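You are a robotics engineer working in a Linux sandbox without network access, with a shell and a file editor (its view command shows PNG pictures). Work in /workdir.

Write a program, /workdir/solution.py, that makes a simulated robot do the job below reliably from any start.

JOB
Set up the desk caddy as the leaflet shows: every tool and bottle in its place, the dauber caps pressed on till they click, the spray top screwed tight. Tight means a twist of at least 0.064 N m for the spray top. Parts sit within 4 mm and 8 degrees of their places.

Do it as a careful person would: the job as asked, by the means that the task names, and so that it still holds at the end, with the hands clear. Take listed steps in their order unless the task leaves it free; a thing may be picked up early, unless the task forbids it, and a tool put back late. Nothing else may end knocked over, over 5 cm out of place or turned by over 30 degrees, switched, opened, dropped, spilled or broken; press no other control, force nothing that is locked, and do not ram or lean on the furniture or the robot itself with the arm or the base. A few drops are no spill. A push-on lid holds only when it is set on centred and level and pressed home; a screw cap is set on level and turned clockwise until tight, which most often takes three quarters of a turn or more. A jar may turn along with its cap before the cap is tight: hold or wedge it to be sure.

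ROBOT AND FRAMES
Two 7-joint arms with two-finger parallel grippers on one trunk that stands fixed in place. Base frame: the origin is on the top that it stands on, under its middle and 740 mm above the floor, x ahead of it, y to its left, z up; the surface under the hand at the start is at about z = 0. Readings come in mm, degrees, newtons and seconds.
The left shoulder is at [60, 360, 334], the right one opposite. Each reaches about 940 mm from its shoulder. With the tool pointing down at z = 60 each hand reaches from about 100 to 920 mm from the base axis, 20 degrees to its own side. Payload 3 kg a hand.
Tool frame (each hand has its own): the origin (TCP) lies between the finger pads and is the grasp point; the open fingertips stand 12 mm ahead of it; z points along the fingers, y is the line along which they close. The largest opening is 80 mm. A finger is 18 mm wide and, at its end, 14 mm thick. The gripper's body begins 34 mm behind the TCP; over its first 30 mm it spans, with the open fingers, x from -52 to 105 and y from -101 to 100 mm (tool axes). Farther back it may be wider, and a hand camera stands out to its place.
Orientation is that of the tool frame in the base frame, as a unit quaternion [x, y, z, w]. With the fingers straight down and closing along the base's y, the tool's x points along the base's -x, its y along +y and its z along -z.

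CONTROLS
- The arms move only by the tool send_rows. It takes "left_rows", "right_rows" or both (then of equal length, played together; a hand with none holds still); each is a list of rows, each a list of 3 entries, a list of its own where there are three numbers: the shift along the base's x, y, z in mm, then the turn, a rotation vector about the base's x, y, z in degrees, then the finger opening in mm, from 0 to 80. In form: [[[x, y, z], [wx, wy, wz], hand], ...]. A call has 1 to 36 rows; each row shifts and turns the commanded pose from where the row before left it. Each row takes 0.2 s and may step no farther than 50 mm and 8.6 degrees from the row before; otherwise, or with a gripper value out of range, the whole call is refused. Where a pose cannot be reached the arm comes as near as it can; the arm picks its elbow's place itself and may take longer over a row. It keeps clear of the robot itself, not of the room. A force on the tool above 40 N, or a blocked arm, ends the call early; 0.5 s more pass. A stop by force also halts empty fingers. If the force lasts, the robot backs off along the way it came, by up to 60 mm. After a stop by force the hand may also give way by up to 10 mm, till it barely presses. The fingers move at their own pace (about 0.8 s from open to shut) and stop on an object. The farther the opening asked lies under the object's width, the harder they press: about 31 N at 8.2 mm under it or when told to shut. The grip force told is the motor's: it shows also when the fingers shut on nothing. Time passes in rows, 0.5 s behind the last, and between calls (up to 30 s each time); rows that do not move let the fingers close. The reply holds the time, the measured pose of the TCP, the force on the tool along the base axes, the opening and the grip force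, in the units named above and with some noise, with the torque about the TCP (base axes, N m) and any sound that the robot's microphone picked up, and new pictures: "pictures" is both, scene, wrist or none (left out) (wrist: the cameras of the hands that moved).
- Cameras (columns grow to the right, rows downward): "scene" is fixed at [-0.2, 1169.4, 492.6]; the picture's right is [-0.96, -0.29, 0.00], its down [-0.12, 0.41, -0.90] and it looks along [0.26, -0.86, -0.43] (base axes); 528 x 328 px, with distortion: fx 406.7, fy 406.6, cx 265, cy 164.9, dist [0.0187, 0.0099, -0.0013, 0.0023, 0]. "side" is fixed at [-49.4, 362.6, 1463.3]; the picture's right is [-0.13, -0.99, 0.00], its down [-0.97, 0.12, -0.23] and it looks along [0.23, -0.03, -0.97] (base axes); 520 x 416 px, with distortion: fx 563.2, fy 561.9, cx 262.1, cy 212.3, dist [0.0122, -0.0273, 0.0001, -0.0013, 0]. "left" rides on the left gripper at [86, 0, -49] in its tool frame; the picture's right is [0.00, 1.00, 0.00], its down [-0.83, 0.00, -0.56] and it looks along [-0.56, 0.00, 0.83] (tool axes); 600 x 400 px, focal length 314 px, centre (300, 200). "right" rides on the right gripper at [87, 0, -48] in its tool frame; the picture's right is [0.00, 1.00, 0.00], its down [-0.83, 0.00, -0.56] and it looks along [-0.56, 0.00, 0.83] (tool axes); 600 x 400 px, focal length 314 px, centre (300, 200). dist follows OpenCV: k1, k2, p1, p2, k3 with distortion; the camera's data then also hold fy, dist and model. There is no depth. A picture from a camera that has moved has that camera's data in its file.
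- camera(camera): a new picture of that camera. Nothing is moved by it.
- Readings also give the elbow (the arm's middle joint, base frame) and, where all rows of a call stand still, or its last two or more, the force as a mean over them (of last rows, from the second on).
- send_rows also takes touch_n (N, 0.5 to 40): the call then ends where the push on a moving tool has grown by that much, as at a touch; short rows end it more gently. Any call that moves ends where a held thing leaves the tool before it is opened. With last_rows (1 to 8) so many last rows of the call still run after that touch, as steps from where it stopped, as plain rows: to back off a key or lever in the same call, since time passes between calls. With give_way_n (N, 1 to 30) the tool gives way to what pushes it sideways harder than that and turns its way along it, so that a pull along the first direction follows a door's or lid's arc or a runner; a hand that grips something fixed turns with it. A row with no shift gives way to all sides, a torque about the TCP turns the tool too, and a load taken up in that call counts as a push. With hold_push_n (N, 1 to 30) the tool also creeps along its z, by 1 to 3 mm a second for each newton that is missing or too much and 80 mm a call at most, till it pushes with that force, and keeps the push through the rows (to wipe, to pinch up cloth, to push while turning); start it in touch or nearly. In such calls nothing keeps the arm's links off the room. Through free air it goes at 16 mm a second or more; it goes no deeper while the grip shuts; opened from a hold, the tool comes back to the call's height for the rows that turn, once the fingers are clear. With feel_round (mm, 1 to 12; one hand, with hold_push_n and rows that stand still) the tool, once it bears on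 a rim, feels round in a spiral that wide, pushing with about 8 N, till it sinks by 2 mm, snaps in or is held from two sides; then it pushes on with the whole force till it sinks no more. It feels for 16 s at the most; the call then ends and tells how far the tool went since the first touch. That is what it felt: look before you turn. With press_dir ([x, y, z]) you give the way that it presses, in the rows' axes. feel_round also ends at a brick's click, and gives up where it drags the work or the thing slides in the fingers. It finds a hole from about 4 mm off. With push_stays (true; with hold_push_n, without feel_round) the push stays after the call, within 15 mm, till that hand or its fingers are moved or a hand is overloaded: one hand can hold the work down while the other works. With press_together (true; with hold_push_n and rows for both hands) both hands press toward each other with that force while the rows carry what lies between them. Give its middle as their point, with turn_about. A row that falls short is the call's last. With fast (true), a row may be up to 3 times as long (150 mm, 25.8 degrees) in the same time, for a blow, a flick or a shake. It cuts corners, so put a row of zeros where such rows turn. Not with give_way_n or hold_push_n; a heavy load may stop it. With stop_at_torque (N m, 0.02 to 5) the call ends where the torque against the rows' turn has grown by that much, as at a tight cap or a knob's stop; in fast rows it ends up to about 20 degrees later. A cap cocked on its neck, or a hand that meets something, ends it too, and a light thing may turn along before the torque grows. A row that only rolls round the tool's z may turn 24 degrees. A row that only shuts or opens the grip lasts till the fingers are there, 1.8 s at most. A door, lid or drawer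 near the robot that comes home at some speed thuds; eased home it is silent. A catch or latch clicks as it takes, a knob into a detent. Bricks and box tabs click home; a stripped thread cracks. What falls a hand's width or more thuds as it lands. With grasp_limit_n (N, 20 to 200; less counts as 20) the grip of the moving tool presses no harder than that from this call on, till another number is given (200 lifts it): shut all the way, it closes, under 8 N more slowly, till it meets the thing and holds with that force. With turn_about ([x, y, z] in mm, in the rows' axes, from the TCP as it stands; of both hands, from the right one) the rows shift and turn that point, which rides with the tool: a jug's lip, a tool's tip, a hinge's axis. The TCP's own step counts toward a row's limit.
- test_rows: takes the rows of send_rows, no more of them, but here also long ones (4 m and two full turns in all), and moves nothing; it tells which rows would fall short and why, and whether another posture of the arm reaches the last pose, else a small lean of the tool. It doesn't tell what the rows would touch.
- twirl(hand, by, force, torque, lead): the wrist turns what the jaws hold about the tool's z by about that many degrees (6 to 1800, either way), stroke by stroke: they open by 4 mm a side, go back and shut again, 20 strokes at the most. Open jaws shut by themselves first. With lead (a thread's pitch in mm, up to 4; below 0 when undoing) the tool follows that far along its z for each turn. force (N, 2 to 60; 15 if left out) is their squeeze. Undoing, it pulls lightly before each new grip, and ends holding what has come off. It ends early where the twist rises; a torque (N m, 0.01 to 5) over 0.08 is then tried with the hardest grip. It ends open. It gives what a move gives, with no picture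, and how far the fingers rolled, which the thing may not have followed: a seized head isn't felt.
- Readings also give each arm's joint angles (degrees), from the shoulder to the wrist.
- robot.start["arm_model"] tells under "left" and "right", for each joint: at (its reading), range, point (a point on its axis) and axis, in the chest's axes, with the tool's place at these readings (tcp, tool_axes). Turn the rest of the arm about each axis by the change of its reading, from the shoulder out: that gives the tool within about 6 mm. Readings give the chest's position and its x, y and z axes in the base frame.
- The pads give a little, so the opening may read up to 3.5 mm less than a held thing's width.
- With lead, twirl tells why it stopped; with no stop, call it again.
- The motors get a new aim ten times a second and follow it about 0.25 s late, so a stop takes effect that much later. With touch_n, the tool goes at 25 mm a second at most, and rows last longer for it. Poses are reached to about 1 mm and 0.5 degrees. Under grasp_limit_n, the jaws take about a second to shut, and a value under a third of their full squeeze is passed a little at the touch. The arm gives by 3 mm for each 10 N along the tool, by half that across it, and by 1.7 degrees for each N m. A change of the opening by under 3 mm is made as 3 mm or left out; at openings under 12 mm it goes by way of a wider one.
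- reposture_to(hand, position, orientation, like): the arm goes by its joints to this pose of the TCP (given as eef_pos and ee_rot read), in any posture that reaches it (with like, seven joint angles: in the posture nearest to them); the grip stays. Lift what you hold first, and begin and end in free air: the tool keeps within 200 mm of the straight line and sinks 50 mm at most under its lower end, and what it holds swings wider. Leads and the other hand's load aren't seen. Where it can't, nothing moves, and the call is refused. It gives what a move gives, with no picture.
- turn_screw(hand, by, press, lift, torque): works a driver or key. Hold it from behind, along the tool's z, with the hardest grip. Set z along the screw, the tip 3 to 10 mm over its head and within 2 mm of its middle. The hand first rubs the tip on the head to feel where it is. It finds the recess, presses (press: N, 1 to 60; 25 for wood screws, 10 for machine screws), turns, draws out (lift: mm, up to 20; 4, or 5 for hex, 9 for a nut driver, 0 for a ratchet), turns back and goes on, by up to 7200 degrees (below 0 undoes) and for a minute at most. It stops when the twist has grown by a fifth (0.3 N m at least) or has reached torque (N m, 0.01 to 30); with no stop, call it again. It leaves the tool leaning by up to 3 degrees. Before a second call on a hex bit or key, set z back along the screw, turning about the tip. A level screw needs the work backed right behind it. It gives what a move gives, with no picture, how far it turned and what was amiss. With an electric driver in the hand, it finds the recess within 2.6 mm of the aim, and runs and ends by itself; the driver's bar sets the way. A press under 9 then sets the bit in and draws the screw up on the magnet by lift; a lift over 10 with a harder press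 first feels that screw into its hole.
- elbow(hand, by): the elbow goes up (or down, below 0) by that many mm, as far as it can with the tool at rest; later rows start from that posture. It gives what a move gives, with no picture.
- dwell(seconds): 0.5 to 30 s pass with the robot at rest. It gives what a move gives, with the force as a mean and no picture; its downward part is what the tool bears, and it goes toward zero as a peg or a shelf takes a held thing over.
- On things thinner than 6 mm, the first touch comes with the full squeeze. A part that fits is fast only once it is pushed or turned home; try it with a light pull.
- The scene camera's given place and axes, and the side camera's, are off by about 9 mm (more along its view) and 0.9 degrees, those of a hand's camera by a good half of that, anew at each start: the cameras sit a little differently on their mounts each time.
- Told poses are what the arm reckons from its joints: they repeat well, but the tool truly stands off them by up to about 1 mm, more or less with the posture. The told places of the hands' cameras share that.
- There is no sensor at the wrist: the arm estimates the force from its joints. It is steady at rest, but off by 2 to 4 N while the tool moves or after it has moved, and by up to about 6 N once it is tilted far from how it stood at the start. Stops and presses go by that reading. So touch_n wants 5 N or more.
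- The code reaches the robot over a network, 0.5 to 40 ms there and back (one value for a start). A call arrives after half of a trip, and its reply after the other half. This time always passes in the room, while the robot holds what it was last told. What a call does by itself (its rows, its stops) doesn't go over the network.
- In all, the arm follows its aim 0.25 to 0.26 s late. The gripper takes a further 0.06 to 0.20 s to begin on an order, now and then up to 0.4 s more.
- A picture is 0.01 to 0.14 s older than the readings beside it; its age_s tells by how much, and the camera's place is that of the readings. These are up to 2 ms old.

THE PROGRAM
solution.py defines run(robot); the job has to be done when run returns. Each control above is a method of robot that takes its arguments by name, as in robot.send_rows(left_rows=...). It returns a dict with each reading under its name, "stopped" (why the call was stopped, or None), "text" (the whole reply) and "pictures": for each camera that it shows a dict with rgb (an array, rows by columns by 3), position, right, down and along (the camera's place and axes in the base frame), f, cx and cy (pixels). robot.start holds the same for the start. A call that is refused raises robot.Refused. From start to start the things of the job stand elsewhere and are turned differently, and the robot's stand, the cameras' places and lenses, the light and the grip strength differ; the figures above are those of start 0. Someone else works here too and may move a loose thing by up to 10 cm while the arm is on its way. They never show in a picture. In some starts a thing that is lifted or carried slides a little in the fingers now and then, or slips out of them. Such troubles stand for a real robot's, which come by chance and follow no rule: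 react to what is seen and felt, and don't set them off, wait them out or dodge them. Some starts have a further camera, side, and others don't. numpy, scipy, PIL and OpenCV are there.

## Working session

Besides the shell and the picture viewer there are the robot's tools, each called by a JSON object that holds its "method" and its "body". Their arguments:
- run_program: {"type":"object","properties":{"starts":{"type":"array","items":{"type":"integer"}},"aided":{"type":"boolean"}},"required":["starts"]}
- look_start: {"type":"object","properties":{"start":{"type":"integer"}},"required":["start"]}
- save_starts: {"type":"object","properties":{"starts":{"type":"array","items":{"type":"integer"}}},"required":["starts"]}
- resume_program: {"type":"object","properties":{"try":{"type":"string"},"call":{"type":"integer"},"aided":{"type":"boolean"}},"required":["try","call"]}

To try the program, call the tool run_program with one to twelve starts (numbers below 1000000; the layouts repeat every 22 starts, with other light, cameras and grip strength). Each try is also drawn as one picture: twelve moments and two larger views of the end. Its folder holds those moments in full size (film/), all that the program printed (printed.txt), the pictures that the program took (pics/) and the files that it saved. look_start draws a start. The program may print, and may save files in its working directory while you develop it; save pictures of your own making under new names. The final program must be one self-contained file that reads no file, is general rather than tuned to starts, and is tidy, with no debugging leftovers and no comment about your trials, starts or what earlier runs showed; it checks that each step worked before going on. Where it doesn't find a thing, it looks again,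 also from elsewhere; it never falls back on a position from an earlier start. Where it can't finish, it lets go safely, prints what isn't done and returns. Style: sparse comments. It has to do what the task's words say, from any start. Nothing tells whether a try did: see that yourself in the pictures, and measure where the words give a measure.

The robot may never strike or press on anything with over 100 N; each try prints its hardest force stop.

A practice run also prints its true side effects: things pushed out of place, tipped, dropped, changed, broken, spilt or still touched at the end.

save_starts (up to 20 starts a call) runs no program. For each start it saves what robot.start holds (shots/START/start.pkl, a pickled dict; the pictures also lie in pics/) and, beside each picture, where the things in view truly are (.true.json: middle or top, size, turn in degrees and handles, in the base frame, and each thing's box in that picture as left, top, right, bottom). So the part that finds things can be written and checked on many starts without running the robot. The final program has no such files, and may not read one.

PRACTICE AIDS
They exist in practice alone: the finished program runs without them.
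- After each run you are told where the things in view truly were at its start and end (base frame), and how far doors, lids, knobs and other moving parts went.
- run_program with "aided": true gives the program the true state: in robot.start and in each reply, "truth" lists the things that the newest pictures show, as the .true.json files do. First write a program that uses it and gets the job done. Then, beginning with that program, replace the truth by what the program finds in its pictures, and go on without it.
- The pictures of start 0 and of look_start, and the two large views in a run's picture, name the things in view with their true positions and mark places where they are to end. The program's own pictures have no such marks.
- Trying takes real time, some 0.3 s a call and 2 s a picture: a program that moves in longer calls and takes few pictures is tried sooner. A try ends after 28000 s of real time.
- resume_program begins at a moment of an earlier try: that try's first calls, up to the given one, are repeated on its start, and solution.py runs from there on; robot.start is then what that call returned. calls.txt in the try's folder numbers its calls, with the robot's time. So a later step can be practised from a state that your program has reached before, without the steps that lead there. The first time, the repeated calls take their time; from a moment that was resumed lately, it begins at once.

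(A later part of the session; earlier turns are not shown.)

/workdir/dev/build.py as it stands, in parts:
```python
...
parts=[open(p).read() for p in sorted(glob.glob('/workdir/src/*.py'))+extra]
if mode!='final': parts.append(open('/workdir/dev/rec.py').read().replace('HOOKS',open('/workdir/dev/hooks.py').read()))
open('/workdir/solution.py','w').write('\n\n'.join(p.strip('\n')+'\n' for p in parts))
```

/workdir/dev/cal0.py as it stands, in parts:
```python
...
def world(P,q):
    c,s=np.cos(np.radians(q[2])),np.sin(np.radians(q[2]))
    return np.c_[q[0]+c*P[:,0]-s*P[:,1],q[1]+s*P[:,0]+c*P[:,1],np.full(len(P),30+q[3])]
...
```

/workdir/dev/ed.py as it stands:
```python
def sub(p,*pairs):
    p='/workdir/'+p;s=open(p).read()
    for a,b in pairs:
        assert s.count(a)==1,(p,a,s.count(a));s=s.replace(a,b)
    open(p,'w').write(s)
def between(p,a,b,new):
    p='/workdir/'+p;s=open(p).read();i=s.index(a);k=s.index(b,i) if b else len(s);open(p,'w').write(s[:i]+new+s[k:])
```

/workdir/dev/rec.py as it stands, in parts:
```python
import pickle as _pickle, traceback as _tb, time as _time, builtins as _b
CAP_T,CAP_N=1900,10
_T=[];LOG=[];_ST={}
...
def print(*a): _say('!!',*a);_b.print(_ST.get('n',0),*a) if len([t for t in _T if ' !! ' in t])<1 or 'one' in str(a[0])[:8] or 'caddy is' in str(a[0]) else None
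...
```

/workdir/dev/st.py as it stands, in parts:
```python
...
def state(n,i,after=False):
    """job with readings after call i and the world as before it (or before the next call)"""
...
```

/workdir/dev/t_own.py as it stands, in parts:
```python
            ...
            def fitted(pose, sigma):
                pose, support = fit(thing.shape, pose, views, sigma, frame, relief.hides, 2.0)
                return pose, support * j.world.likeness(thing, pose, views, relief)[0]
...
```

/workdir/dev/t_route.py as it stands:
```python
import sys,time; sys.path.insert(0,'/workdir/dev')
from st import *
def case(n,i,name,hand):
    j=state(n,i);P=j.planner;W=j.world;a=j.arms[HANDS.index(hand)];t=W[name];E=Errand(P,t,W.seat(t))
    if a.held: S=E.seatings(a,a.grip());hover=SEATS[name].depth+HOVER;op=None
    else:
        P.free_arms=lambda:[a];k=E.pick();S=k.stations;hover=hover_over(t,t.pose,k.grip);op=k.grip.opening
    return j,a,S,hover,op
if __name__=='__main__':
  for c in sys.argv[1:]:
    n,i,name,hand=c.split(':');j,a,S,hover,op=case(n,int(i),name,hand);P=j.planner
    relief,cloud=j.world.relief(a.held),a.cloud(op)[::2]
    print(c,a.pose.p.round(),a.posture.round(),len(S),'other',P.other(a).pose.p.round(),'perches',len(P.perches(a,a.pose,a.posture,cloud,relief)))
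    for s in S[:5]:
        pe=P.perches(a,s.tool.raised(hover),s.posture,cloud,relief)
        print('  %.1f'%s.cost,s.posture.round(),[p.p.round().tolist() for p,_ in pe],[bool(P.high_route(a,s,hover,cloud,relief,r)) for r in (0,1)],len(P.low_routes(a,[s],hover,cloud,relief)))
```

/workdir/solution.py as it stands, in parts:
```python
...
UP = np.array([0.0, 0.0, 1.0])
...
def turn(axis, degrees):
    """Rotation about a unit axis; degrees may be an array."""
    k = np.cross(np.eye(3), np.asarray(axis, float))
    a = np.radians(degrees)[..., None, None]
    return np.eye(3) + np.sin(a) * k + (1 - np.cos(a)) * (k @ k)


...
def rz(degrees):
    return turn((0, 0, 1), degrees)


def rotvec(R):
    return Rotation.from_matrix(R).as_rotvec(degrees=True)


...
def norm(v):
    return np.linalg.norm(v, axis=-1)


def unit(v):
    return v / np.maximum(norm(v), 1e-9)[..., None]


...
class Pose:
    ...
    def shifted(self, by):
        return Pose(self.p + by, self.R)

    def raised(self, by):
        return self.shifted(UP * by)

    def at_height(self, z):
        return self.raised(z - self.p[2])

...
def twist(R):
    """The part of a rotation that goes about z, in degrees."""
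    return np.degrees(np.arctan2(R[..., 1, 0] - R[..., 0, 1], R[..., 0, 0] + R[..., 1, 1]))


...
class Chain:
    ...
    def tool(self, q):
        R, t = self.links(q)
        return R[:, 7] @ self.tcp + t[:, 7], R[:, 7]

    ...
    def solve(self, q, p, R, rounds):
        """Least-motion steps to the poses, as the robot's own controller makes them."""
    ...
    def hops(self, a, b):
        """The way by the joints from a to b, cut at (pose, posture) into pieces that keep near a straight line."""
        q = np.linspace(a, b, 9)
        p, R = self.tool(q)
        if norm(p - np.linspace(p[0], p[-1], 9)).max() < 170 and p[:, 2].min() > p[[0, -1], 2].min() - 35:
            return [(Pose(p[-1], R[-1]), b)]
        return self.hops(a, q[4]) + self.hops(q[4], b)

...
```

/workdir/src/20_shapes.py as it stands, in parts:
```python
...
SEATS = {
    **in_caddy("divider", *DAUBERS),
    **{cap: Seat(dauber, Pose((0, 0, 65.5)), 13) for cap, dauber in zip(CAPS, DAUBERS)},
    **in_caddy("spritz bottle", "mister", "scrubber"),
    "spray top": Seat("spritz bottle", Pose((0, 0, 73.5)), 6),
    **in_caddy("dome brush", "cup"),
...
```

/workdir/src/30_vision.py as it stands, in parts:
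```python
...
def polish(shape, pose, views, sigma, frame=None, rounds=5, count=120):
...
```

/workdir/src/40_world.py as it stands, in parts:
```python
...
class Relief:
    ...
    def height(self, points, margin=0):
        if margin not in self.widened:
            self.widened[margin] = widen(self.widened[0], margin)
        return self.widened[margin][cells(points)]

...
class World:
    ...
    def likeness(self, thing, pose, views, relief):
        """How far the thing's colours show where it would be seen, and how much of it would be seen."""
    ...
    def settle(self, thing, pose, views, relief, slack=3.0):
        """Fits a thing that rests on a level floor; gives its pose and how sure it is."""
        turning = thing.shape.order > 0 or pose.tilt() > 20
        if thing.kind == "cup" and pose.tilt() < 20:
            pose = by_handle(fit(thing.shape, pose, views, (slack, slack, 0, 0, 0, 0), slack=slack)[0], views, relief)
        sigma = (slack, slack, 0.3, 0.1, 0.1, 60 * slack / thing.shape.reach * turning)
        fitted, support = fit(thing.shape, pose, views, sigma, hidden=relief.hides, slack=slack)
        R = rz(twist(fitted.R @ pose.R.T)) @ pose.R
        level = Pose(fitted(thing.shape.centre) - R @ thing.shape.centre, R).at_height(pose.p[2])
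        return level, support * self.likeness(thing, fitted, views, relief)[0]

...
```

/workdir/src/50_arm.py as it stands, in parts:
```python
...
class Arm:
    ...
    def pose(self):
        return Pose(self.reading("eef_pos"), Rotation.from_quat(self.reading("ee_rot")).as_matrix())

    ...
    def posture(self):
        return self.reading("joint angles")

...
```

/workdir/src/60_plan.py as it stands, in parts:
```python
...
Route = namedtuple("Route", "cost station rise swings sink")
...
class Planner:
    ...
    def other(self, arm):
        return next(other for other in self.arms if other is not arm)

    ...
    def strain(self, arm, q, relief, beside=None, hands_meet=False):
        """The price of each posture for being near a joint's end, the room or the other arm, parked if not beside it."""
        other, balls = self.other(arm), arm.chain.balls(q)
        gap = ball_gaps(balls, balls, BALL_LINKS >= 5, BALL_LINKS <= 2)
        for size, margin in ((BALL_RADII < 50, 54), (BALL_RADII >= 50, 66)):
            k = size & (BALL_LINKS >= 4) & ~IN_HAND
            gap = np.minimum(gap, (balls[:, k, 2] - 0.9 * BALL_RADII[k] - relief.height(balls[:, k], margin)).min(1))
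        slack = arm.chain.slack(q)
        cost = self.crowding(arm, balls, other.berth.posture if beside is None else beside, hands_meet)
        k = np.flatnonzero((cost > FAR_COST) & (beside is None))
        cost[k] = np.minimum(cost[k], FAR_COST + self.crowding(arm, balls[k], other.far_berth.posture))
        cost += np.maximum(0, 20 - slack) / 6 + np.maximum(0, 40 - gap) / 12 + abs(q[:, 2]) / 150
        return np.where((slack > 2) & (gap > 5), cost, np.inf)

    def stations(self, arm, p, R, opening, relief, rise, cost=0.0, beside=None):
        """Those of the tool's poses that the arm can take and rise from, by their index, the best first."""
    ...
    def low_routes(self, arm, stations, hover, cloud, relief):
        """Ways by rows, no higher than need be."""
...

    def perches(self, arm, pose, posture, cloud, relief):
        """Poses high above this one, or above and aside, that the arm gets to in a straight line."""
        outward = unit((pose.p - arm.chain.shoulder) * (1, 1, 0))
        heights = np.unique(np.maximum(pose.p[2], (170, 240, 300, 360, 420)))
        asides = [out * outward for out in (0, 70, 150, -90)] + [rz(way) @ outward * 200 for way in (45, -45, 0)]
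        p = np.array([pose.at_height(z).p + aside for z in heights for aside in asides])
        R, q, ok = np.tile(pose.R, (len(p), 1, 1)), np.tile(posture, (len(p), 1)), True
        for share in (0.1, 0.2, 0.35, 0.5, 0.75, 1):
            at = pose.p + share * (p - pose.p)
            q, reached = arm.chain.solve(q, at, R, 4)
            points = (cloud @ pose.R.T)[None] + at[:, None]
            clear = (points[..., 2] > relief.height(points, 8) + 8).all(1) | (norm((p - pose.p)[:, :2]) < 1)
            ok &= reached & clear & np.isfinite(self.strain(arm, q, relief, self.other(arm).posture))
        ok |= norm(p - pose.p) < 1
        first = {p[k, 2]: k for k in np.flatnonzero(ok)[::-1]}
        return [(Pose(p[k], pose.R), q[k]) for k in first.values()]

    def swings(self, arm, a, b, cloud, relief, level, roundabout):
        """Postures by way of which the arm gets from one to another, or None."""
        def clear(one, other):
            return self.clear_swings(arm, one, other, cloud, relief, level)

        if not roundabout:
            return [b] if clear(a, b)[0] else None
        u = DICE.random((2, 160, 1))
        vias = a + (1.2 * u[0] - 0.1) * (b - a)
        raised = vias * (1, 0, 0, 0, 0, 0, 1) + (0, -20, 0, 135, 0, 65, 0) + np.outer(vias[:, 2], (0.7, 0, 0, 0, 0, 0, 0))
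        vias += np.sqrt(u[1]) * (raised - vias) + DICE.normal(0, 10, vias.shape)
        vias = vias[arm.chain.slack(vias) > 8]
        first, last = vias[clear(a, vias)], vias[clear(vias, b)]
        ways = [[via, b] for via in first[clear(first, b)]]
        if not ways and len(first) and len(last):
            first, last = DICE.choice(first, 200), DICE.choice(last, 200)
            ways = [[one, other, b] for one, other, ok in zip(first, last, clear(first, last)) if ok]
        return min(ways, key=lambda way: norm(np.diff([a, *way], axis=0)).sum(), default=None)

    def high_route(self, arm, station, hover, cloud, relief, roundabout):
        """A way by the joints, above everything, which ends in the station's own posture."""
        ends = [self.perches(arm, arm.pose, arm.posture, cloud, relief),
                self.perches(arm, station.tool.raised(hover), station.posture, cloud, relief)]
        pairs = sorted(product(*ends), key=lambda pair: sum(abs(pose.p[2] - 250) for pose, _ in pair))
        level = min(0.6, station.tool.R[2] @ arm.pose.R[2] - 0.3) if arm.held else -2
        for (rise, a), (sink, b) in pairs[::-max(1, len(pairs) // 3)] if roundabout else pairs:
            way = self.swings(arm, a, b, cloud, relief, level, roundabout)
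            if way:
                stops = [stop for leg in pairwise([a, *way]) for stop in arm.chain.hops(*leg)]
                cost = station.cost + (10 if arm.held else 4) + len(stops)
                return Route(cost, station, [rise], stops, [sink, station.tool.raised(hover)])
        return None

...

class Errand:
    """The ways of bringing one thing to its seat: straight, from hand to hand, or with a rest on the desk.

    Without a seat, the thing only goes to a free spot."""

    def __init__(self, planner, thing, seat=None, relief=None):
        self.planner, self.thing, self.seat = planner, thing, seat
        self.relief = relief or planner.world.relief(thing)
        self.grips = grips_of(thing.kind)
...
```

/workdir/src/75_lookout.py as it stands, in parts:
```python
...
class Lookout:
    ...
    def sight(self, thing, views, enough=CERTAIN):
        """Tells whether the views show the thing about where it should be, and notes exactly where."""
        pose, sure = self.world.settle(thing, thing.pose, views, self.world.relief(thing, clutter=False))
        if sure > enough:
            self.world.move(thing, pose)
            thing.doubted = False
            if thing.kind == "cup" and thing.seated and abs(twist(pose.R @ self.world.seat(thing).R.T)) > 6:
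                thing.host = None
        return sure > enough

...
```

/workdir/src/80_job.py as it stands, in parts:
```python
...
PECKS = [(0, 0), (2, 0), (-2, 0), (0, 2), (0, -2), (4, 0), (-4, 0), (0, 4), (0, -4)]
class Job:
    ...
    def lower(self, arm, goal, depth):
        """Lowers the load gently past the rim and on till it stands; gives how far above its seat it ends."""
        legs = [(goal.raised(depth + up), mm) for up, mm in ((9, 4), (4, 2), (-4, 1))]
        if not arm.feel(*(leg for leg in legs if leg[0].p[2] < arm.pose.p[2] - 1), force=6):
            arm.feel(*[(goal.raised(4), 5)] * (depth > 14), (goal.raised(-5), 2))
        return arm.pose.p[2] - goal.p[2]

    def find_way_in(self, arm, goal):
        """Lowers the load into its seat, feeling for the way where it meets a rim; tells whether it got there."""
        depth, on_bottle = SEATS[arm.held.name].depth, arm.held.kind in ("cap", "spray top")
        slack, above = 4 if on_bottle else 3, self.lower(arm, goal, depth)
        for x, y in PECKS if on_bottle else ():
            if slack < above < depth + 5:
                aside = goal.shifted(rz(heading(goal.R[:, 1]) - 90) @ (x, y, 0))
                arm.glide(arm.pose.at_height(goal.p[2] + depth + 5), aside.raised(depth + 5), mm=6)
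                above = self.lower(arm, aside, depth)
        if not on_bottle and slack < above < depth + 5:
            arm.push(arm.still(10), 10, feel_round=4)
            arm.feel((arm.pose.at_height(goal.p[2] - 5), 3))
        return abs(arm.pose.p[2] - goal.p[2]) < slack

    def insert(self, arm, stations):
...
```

```bash
cd /workdir && export OMP_NUM_THREADS=1 && cat > /tmp/r2.py <<'EOF'
import sys,time; sys.path.insert(0,'/workdir/dev')
from t_route import *
for c in ["033_start254:308:third cap:left","033_start255:344:third cap:right","033_start255:474:mister:right","033_start255:513:scrubber:right"]:
    n,i,name,hand=c.split(':');j,a,S,hover,op=case(n,int(i),name,hand);P=j.planner
    relief=j.world.relief(a.held);s=S[0];print(c,a.chain.low,a.chain.high)
    out=unit((s.tool.p-a.chain.shoulder)*(1,1,0))
    for d in (UP,UP+out,out):
        q=s.posture[None];row=[]
        for k in range(20,260,20):
            p=s.tool.p+k*d;q,ok=a.chain.solve(q,p[None],s.tool.R[None],6);st=P.strain(a,q,relief,P.other(a).posture)[0]
            if not ok[0] or not np.isfinite(st): break
        print('  ',d.round(1),k,ok[0],q[0].round())
EOF
python /tmp/r2.py
```

```text
033_start254:308:third cap:left [-164.  -99. -164.    6. -164.  -33. -209.] [164.  99. 164. 174. 164. 179. 119.]
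   [0. 0. 1.] 80 True [  35.    7.   46.  157.  163.  -19. -128.]
   [ 0.3 -1.   1. ] 40 True [  55.   18.   29.  151.  146.  -16. -109.]
   [ 0.3 -1.  -0. ] 40 True [  72.   24.   13.  149.  144.   -9. -105.]
033_start255:344:third cap:right [-164.  -99. -164.    6. -164.  -33. -209.] [164.  99. 164. 174. 164. 179. 119.]
   [0. 0. 1.] 80 False [-30.   6.  49. 159. 164. -18. -87.]
   [1.  0.2 1. ] 120 True [-26.  17.  46. 137. 158. -33. -82.]
   [ 1.   0.2 -0. ] 200 True [ -6.  41.  27. 119. 142. -29. -70.]
033_start255:474:mister:right [-164.  -99. -164.    6. -164.  -33. -209.] [164.  99. 164. 174. 164. 179. 119.]
   [0. 0. 1.] 40 True [ -54.  -14.   93.  164. -164.  -31.  -37.]
   [0.8 0.6 1. ] 40 False [ -67.  -19.  105.  157. -158.  -33.  -44.]
   [ 0.8  0.6 -0. ] 80 True [ -86.  -29.  122.  150. -146.  -33.  -56.]
033_start255:513:scrubber:right [-164.  -99. -164.    6. -164.  -33. -209.] [164.  99. 164. 174. 164. 179. 119.]
   [0. 0. 1.] 120 False [  78.   -1.  -34.  146. -164.  -21.  -25.]
   [0.7 0.8 1. ] 120 True [  84.   21.  -47.  125. -140.  -32.  -53.]
   [ 0.7  0.8 -0. ] 220 True [  69.   47.  -34.  104. -121.  -33.  -63.]
```

```bash
cd /workdir && export OMP_NUM_THREADS=1 && cat > /tmp/e3.py <<'EOF'
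import sys; sys.path.insert(0,'/workdir/dev')
from ed import *
P='src/60_plan.py'
between(P,'    def perches(','    def swings(','''    def perches(self, arm, pose, posture, cloud, relief):
        """Ways by rows from this pose to several heights, straight up or else aside and leaning, with their last posture."""
        outward = unit((pose.p - arm.chain.shoulder) * (1, 1, 0))
        heights = np.unique(np.maximum(pose.p[2], (170, 240, 300, 360, 420)))
        asides = [out * outward for out in (0, 70, 150, -90)] + [rz(way) @ outward * 200 for way in (45, -45, 0)]
        bends = [(0, 0), (50, 0), *product((20, 50), (20, -20, 40, -40))]
        lift, lean, end = map(np.array, zip(*((*bend, pose.at_height(z).p + aside)
                                              for bend, z, aside in product(bends, heights, asides))))
        q, k, knee = np.tile(posture, (len(end), 1)), np.arange(len(end)), pose.p + lift[:, None] * UP
        for share in (0, 0.1, 0.2, 0.35, 0.5, 0.75, 1):
            p, R = (knee + share * (end - knee))[k], turn(np.cross(outward, UP), share * lean[k]) @ pose.R
            q[k], ok = arm.chain.solve(q[k], p, R, 4)
            points = cloud @ R.transpose(0, 2, 1) + p[:, None]
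            ok &= (points[..., 2] > relief.height(points, 8) + 8).all(1) | (norm((p - pose.p)[:, :2]) + abs(share * lean[k]) < 1)
            ok &= np.isfinite(self.strain(arm, q[k], relief, self.other(arm).posture))
            k = k[ok | (norm(end - pose.p) + lift < 1)[k]]
        first = {end[i, 2]: i for i in k[::-1]}
        return [([Pose(knee[i], pose.R), Pose(end[i], turn(np.cross(outward, UP), lean[i]) @ pose.R)], q[i])
                for _, i in sorted(first.items())]

''')
between(P,'    def high_route(','class Errand','''    def high_route(self, arm, rises, station, hover, cloud, relief, roundabout):
        """A way by the joints, above everything, which ends in the station's own posture."""
        pairs = product(rises, self.perches(arm, station.tool.raised(hover), station.posture, cloud, relief))
        pairs = sorted(pairs, key=lambda pair: sum(abs(path[-1].p[2] - 250) for path, _ in pair))
        for straight in (True, False)[roundabout:]:
            for (rise, a), (sink, b) in pairs if straight else pairs[::-max(1, len(pairs) // 3)]:
                upright = min(pose.R[2] @ arm.pose.R[2] for pose in (rise[-1], sink[-1]))
                way = self.swings(arm, a, b, cloud, relief, min(0.6, upright - 0.3) if arm.held else -2, straight)
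                if way:
                    stops = [stop for leg in pairwise([a, *way]) for stop in arm.chain.hops(*leg)]
                    cost = station.cost + (10 if arm.held else 4) + len(stops)
                    return Route(cost, station, rise, stops, [*sink[::-1], station.tool.raised(hover)])
        return None

    def routes(self, arm, stations, hover, opening, roundabout, swinging):
        relief, cloud, now = self.world.relief(arm.held), arm.cloud(opening)[::2], arm.pose.R
        near = sorted(stations, key=lambda s: s.cost + norm(rotvec(s.tool.R @ now.T)) / 120)[:5 if swinging else 30]
        routes, rises = self.low_routes(arm, near, hover, cloud, relief), None
        for station in stations[:3 * swinging]:
            if station.cost + 5 < min((route.cost for route in routes), default=np.inf) or roundabout:
                rises = rises or self.perches(arm, arm.pose, arm.posture, cloud, relief)
                routes += filter(None, [self.high_route(arm, rises, station, hover, cloud, relief, roundabout)])
        return sorted(routes, key=lambda route: route.cost)


''')
sub(P,("level, roundabout):\n        \"\"\"Postures","level, straight):\n        \"\"\"Postures"),("        if not roundabout:\n            return [b]","        if straight:\n            return [b]"),
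 ("+ abs(q[:, 2]) / 150\n","+ abs(q[:, 2]) / 150\n        cost += np.maximum(0, abs(q[:, 4]) - 100) / 20\n"))
sub('src/40_world.py',("        R = rz(twist(fitted.R @ pose.R.T)) @ pose.R\n","        if not support:\n            fitted, support = polish(thing.shape, pose, views, sigma)\n        R = rz(twist(fitted.R @ pose.R.T)) @ pose.R\n"))
sub('src/80_job.py',
 ('''        depth, on_bottle = SEATS[arm.held.name].depth, arm.held.kind in ("cap", "spray top")
        slack, above = 4 if on_bottle else 3, self.lower(arm, goal, depth)
        for x, y in PECKS if on_bottle else ():''','''        depth, on_neck = SEATS[arm.held.name].depth, arm.held.kind == "spray top"
        slack, above = 4 if on_neck else 3, self.lower(arm, goal, depth)
        for x, y in PECKS if on_neck else ():'''),("if not on_bottle and","if not on_neck and"))
sub('dev/t_route.py',("[p.p.round().tolist() for p,_ in pe],[bool(P.high_route(a,s,hover,cloud,relief,r)) for r in (0,1)]","[int(p[-1].p[2]) for p,_ in pe],[(x:=P.high_route(a,P.perches(a,a.pose,a.posture,cloud,relief),s,hover,cloud,relief,r)) and len(x.swings) for r in (0,1)]"),("S[:5]","S[:3]"))
EOF
python /tmp/e3.py; time python dev/t_route.py "033_start254:308:third cap:left" "033_start255:344:third cap:right" "033_start255:474:mister:right" "033_start255:513:scrubber:right"; python - <<'EOF'
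import sys; sys.path.insert(0,'/workdir/dev')
from st import *
for i in (442,452):
    j=state('033_start254',i);t=j.world['scrubber'];p,s=j.world.settle(t,t.pose.shifted((2,-2,0)),[j.view],j.world.relief(t,clutter=False));print(p.p,s)
EOF
```

```text
033_start254:308:third cap:left [433. 193. 152.] [  27.    0.  -11.  149.   41.   46. -135.] 22 other [ 204. -754.  380.] perches 5
  2.8 [ 91.  19.   1. 160. 129.  -1. -82.] [170, 240, 300, 360] [2, 2] 0
  2.8 [ 91.  19.   1. 160. 129.  -1. -67.] [170, 240, 300, 360] [2, 3] 0
  2.8 [ 91.  19.   1. 160. 129.  -1. -52.] [170, 240, 300, 360] [2, 2] 0
033_start255:344:third cap:right [ 203. -754.  380.] [-67. -24.  -3. 136.  -1.  68.   1.] 4 other [204. 755. 380.] perches 2
  3.9 [ 29.  19.   1. 160. 136.  -0. -45.] [170] [3, 2] 0
  4.1 [ 29.  19.   1. 160. 136.  -0. -60.] [170] [2, 3] 0
  5.2 [ 29.  19.   1. 160. 136.  -0. -30.] [170] [3, 2] 0
033_start255:474:mister:right [ 203. -754.  380.] [-67. -24.  -3. 136.  -1.  68.   1.] 7 other [204. 754. 380.] perches 2
  7.5 [ -82.  -22.  112.  165. -142.  -27.  -53.] [] [None, None] 0
  7.5 [ -2.  19.  66. 168. 133. -28.  37.] [] [None, None] 0
  7.5 [ 160.  -21. -113.  165.  144.  -26.   53.] [] [None, None] 0
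033_start255:513:scrubber:right [ 539. -325.   82.] [ 15.  21.  -9. 131.  -4.  42. -20.] 2 other [205. 754. 381.] perches 5
  4.5 [ 95.  18. -32. 155. 123.   9.  63.] [] [None, None] 0
  4.6 [   1.   19.   32.  154. -127.    7.  -69.] [] [None, None] 0
[ 82.8 -38.8   0. ] 0.3303201496601105
[ 83.5 -39.8   0. ] 0.19977315266927081
real	0m21.836s
user	0m21.632s
sys	0m0.188s
```

```bash
cd /workdir && export OMP_NUM_THREADS=1 && python - <<'EOF'
import sys; sys.path.insert(0,'/workdir/dev')
from t_route import *
for i in (442,452,462):
    j=state('033_start254',i);t=j.world['scrubber'];rel=j.world.relief(t,clutter=False)
    for d in ((0,0,0),(3,-3,0),(-8,0,0)):
        p,s=polish(t.shape,t.pose.shifted(d),[j.view],(3,3,0,0,0,0));print(p.p.round(1),'%.2f'%s,np.round(j.world.likeness(t,p,[j.view],rel),2),end=' | ')
    print()
j,a,S,hover,op=case('033_start255',513,'scrubber','right');P=j.planner;relief,cloud=j.world.relief(a.held),a.cloud(op)[::2]
for s in S:
    out=unit((s.tool.p-a.chain.shoulder)*(1,1,0));q=s.posture[None]
    for k in (0,24,48,68,98,120):
        q,ok=a.chain.solve(q,s.tool.raised(k).p[None],s.tool.R[None],4);pts=s.tool.raised(k)(cloud);print(k,q[0].round(),ok,P.strain(a,q,relief,P.other(a).posture).round(1),(pts[:,2]-relief.height(pts,8)).min().round())
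EOF
```

```text
[ 84.  -35.1   0. ] 0.38 [0.6 0.2] | [ 84.5 -36.6   0. ] 0.38 [0.6 0.2] | [ 82.8 -39.    0. ] 0.38 [0.6 0.2] | 
[ 82.1 -38.1   0. ] 0.37 [0.6 0.2] | [ 83.9 -35.9   0. ] 0.39 [0.6 0.2] | [ 81.3 -37.4   0. ] 0.39 [0.6 0.2] | 
[ 84.4 -36.4   0. ] 0.42 [0.6 0.2] | [ 84.5 -36.8   0. ] 0.43 [0.7 0.2] | [ 82.4 -38.3   0. ] 0.38 [0.7 0.2] | 
0 [ 95.  18. -32. 155. 123.   9.  63.] [ True] [1.5] -24.0
24 [ 94.  11. -30. 157. 115.   5.  70.] [ True] [1.5] 0.0
48 [ 92.   4. -27. 162.  99.   0.  86.] [ True] [1.5] 24.0
68 [ 88.  -4. -25. 170.  65.  -3. 117.] [ True] [3.1] 44.0
98 [ 42. -14.  18. 174.  44.   7. 119.] [False] [inf] 74.0
120 [ 26. -23.  35. 173.  52.  17. 119.] [False] [inf] 96.0
0 [   1.   19.   32.  154. -127.    7.  -69.] [ True] [1.6] -24.0
24 [   3.   12.   30.  156. -119.    3.  -75.] [ True] [1.5] 0.0
48 [   7.    5.   25.  161. -104.   -2.  -91.] [ True] [1.4] 24.0
68 [  12.   -3.   21.  170.  -65.   -5. -127.] [False] [4.2] 44.0
98 [  56.  -14.  -17.  174.  -37.    5. -151.] [False] [inf] 74.0
120 [  60.  -22.  -21.  174.  -33.   12. -154.] [False] [inf] 96.0
```

```bash
cd /workdir && export OMP_NUM_THREADS=1 && cat > /tmp/e4.py <<'EOF'
import sys; sys.path.insert(0,'/workdir/dev')
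from ed import *
sub('src/40_world.py',("        if not support:\n            fitted, support = polish(thing.shape, pose, views, sigma)\n",""))
sub('src/60_plan.py',("*product((20, 50), (20,","*product((0, 40), (20,"))
sub('src/75_lookout.py',('''        pose, sure = self.world.settle(thing, thing.pose, views, self.world.relief(thing, clutter=False))
        if sure > enough:''','''        relief = self.world.relief(thing, clutter=False)
        pose, sure = self.world.settle(thing, thing.pose, views, relief)
        if not sure:
            # With no clear edge in sight, the colours have to tell.
            like, seen = self.world.likeness(thing, thing.pose, views, relief)
            pose, sure = thing.pose, 0.6 * like * (seen > 0.1)
        if sure > enough:'''))
sub('dev/rec.py',("CAP_T,CAP_N=1900,10","CAP_T,CAP_N=2100,14"))
EOF
python /tmp/e4.py; python dev/t_route.py "033_start255:513:scrubber:right"; python dev/build.py dev
```

```text
033_start255:513:scrubber:right [ 539. -325.   82.] [ 15.  21.  -9. 131.  -4.  42. -20.] 2 other [205. 754. 381.] perches 5
  4.5 [ 95.  18. -32. 155. 123.   9.  63.] [240, 300, 360] [2, 2] 0
  4.6 [   1.   19.   32.  154. -127.    7.  -69.] [240, 360] [1, 2] 0
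```

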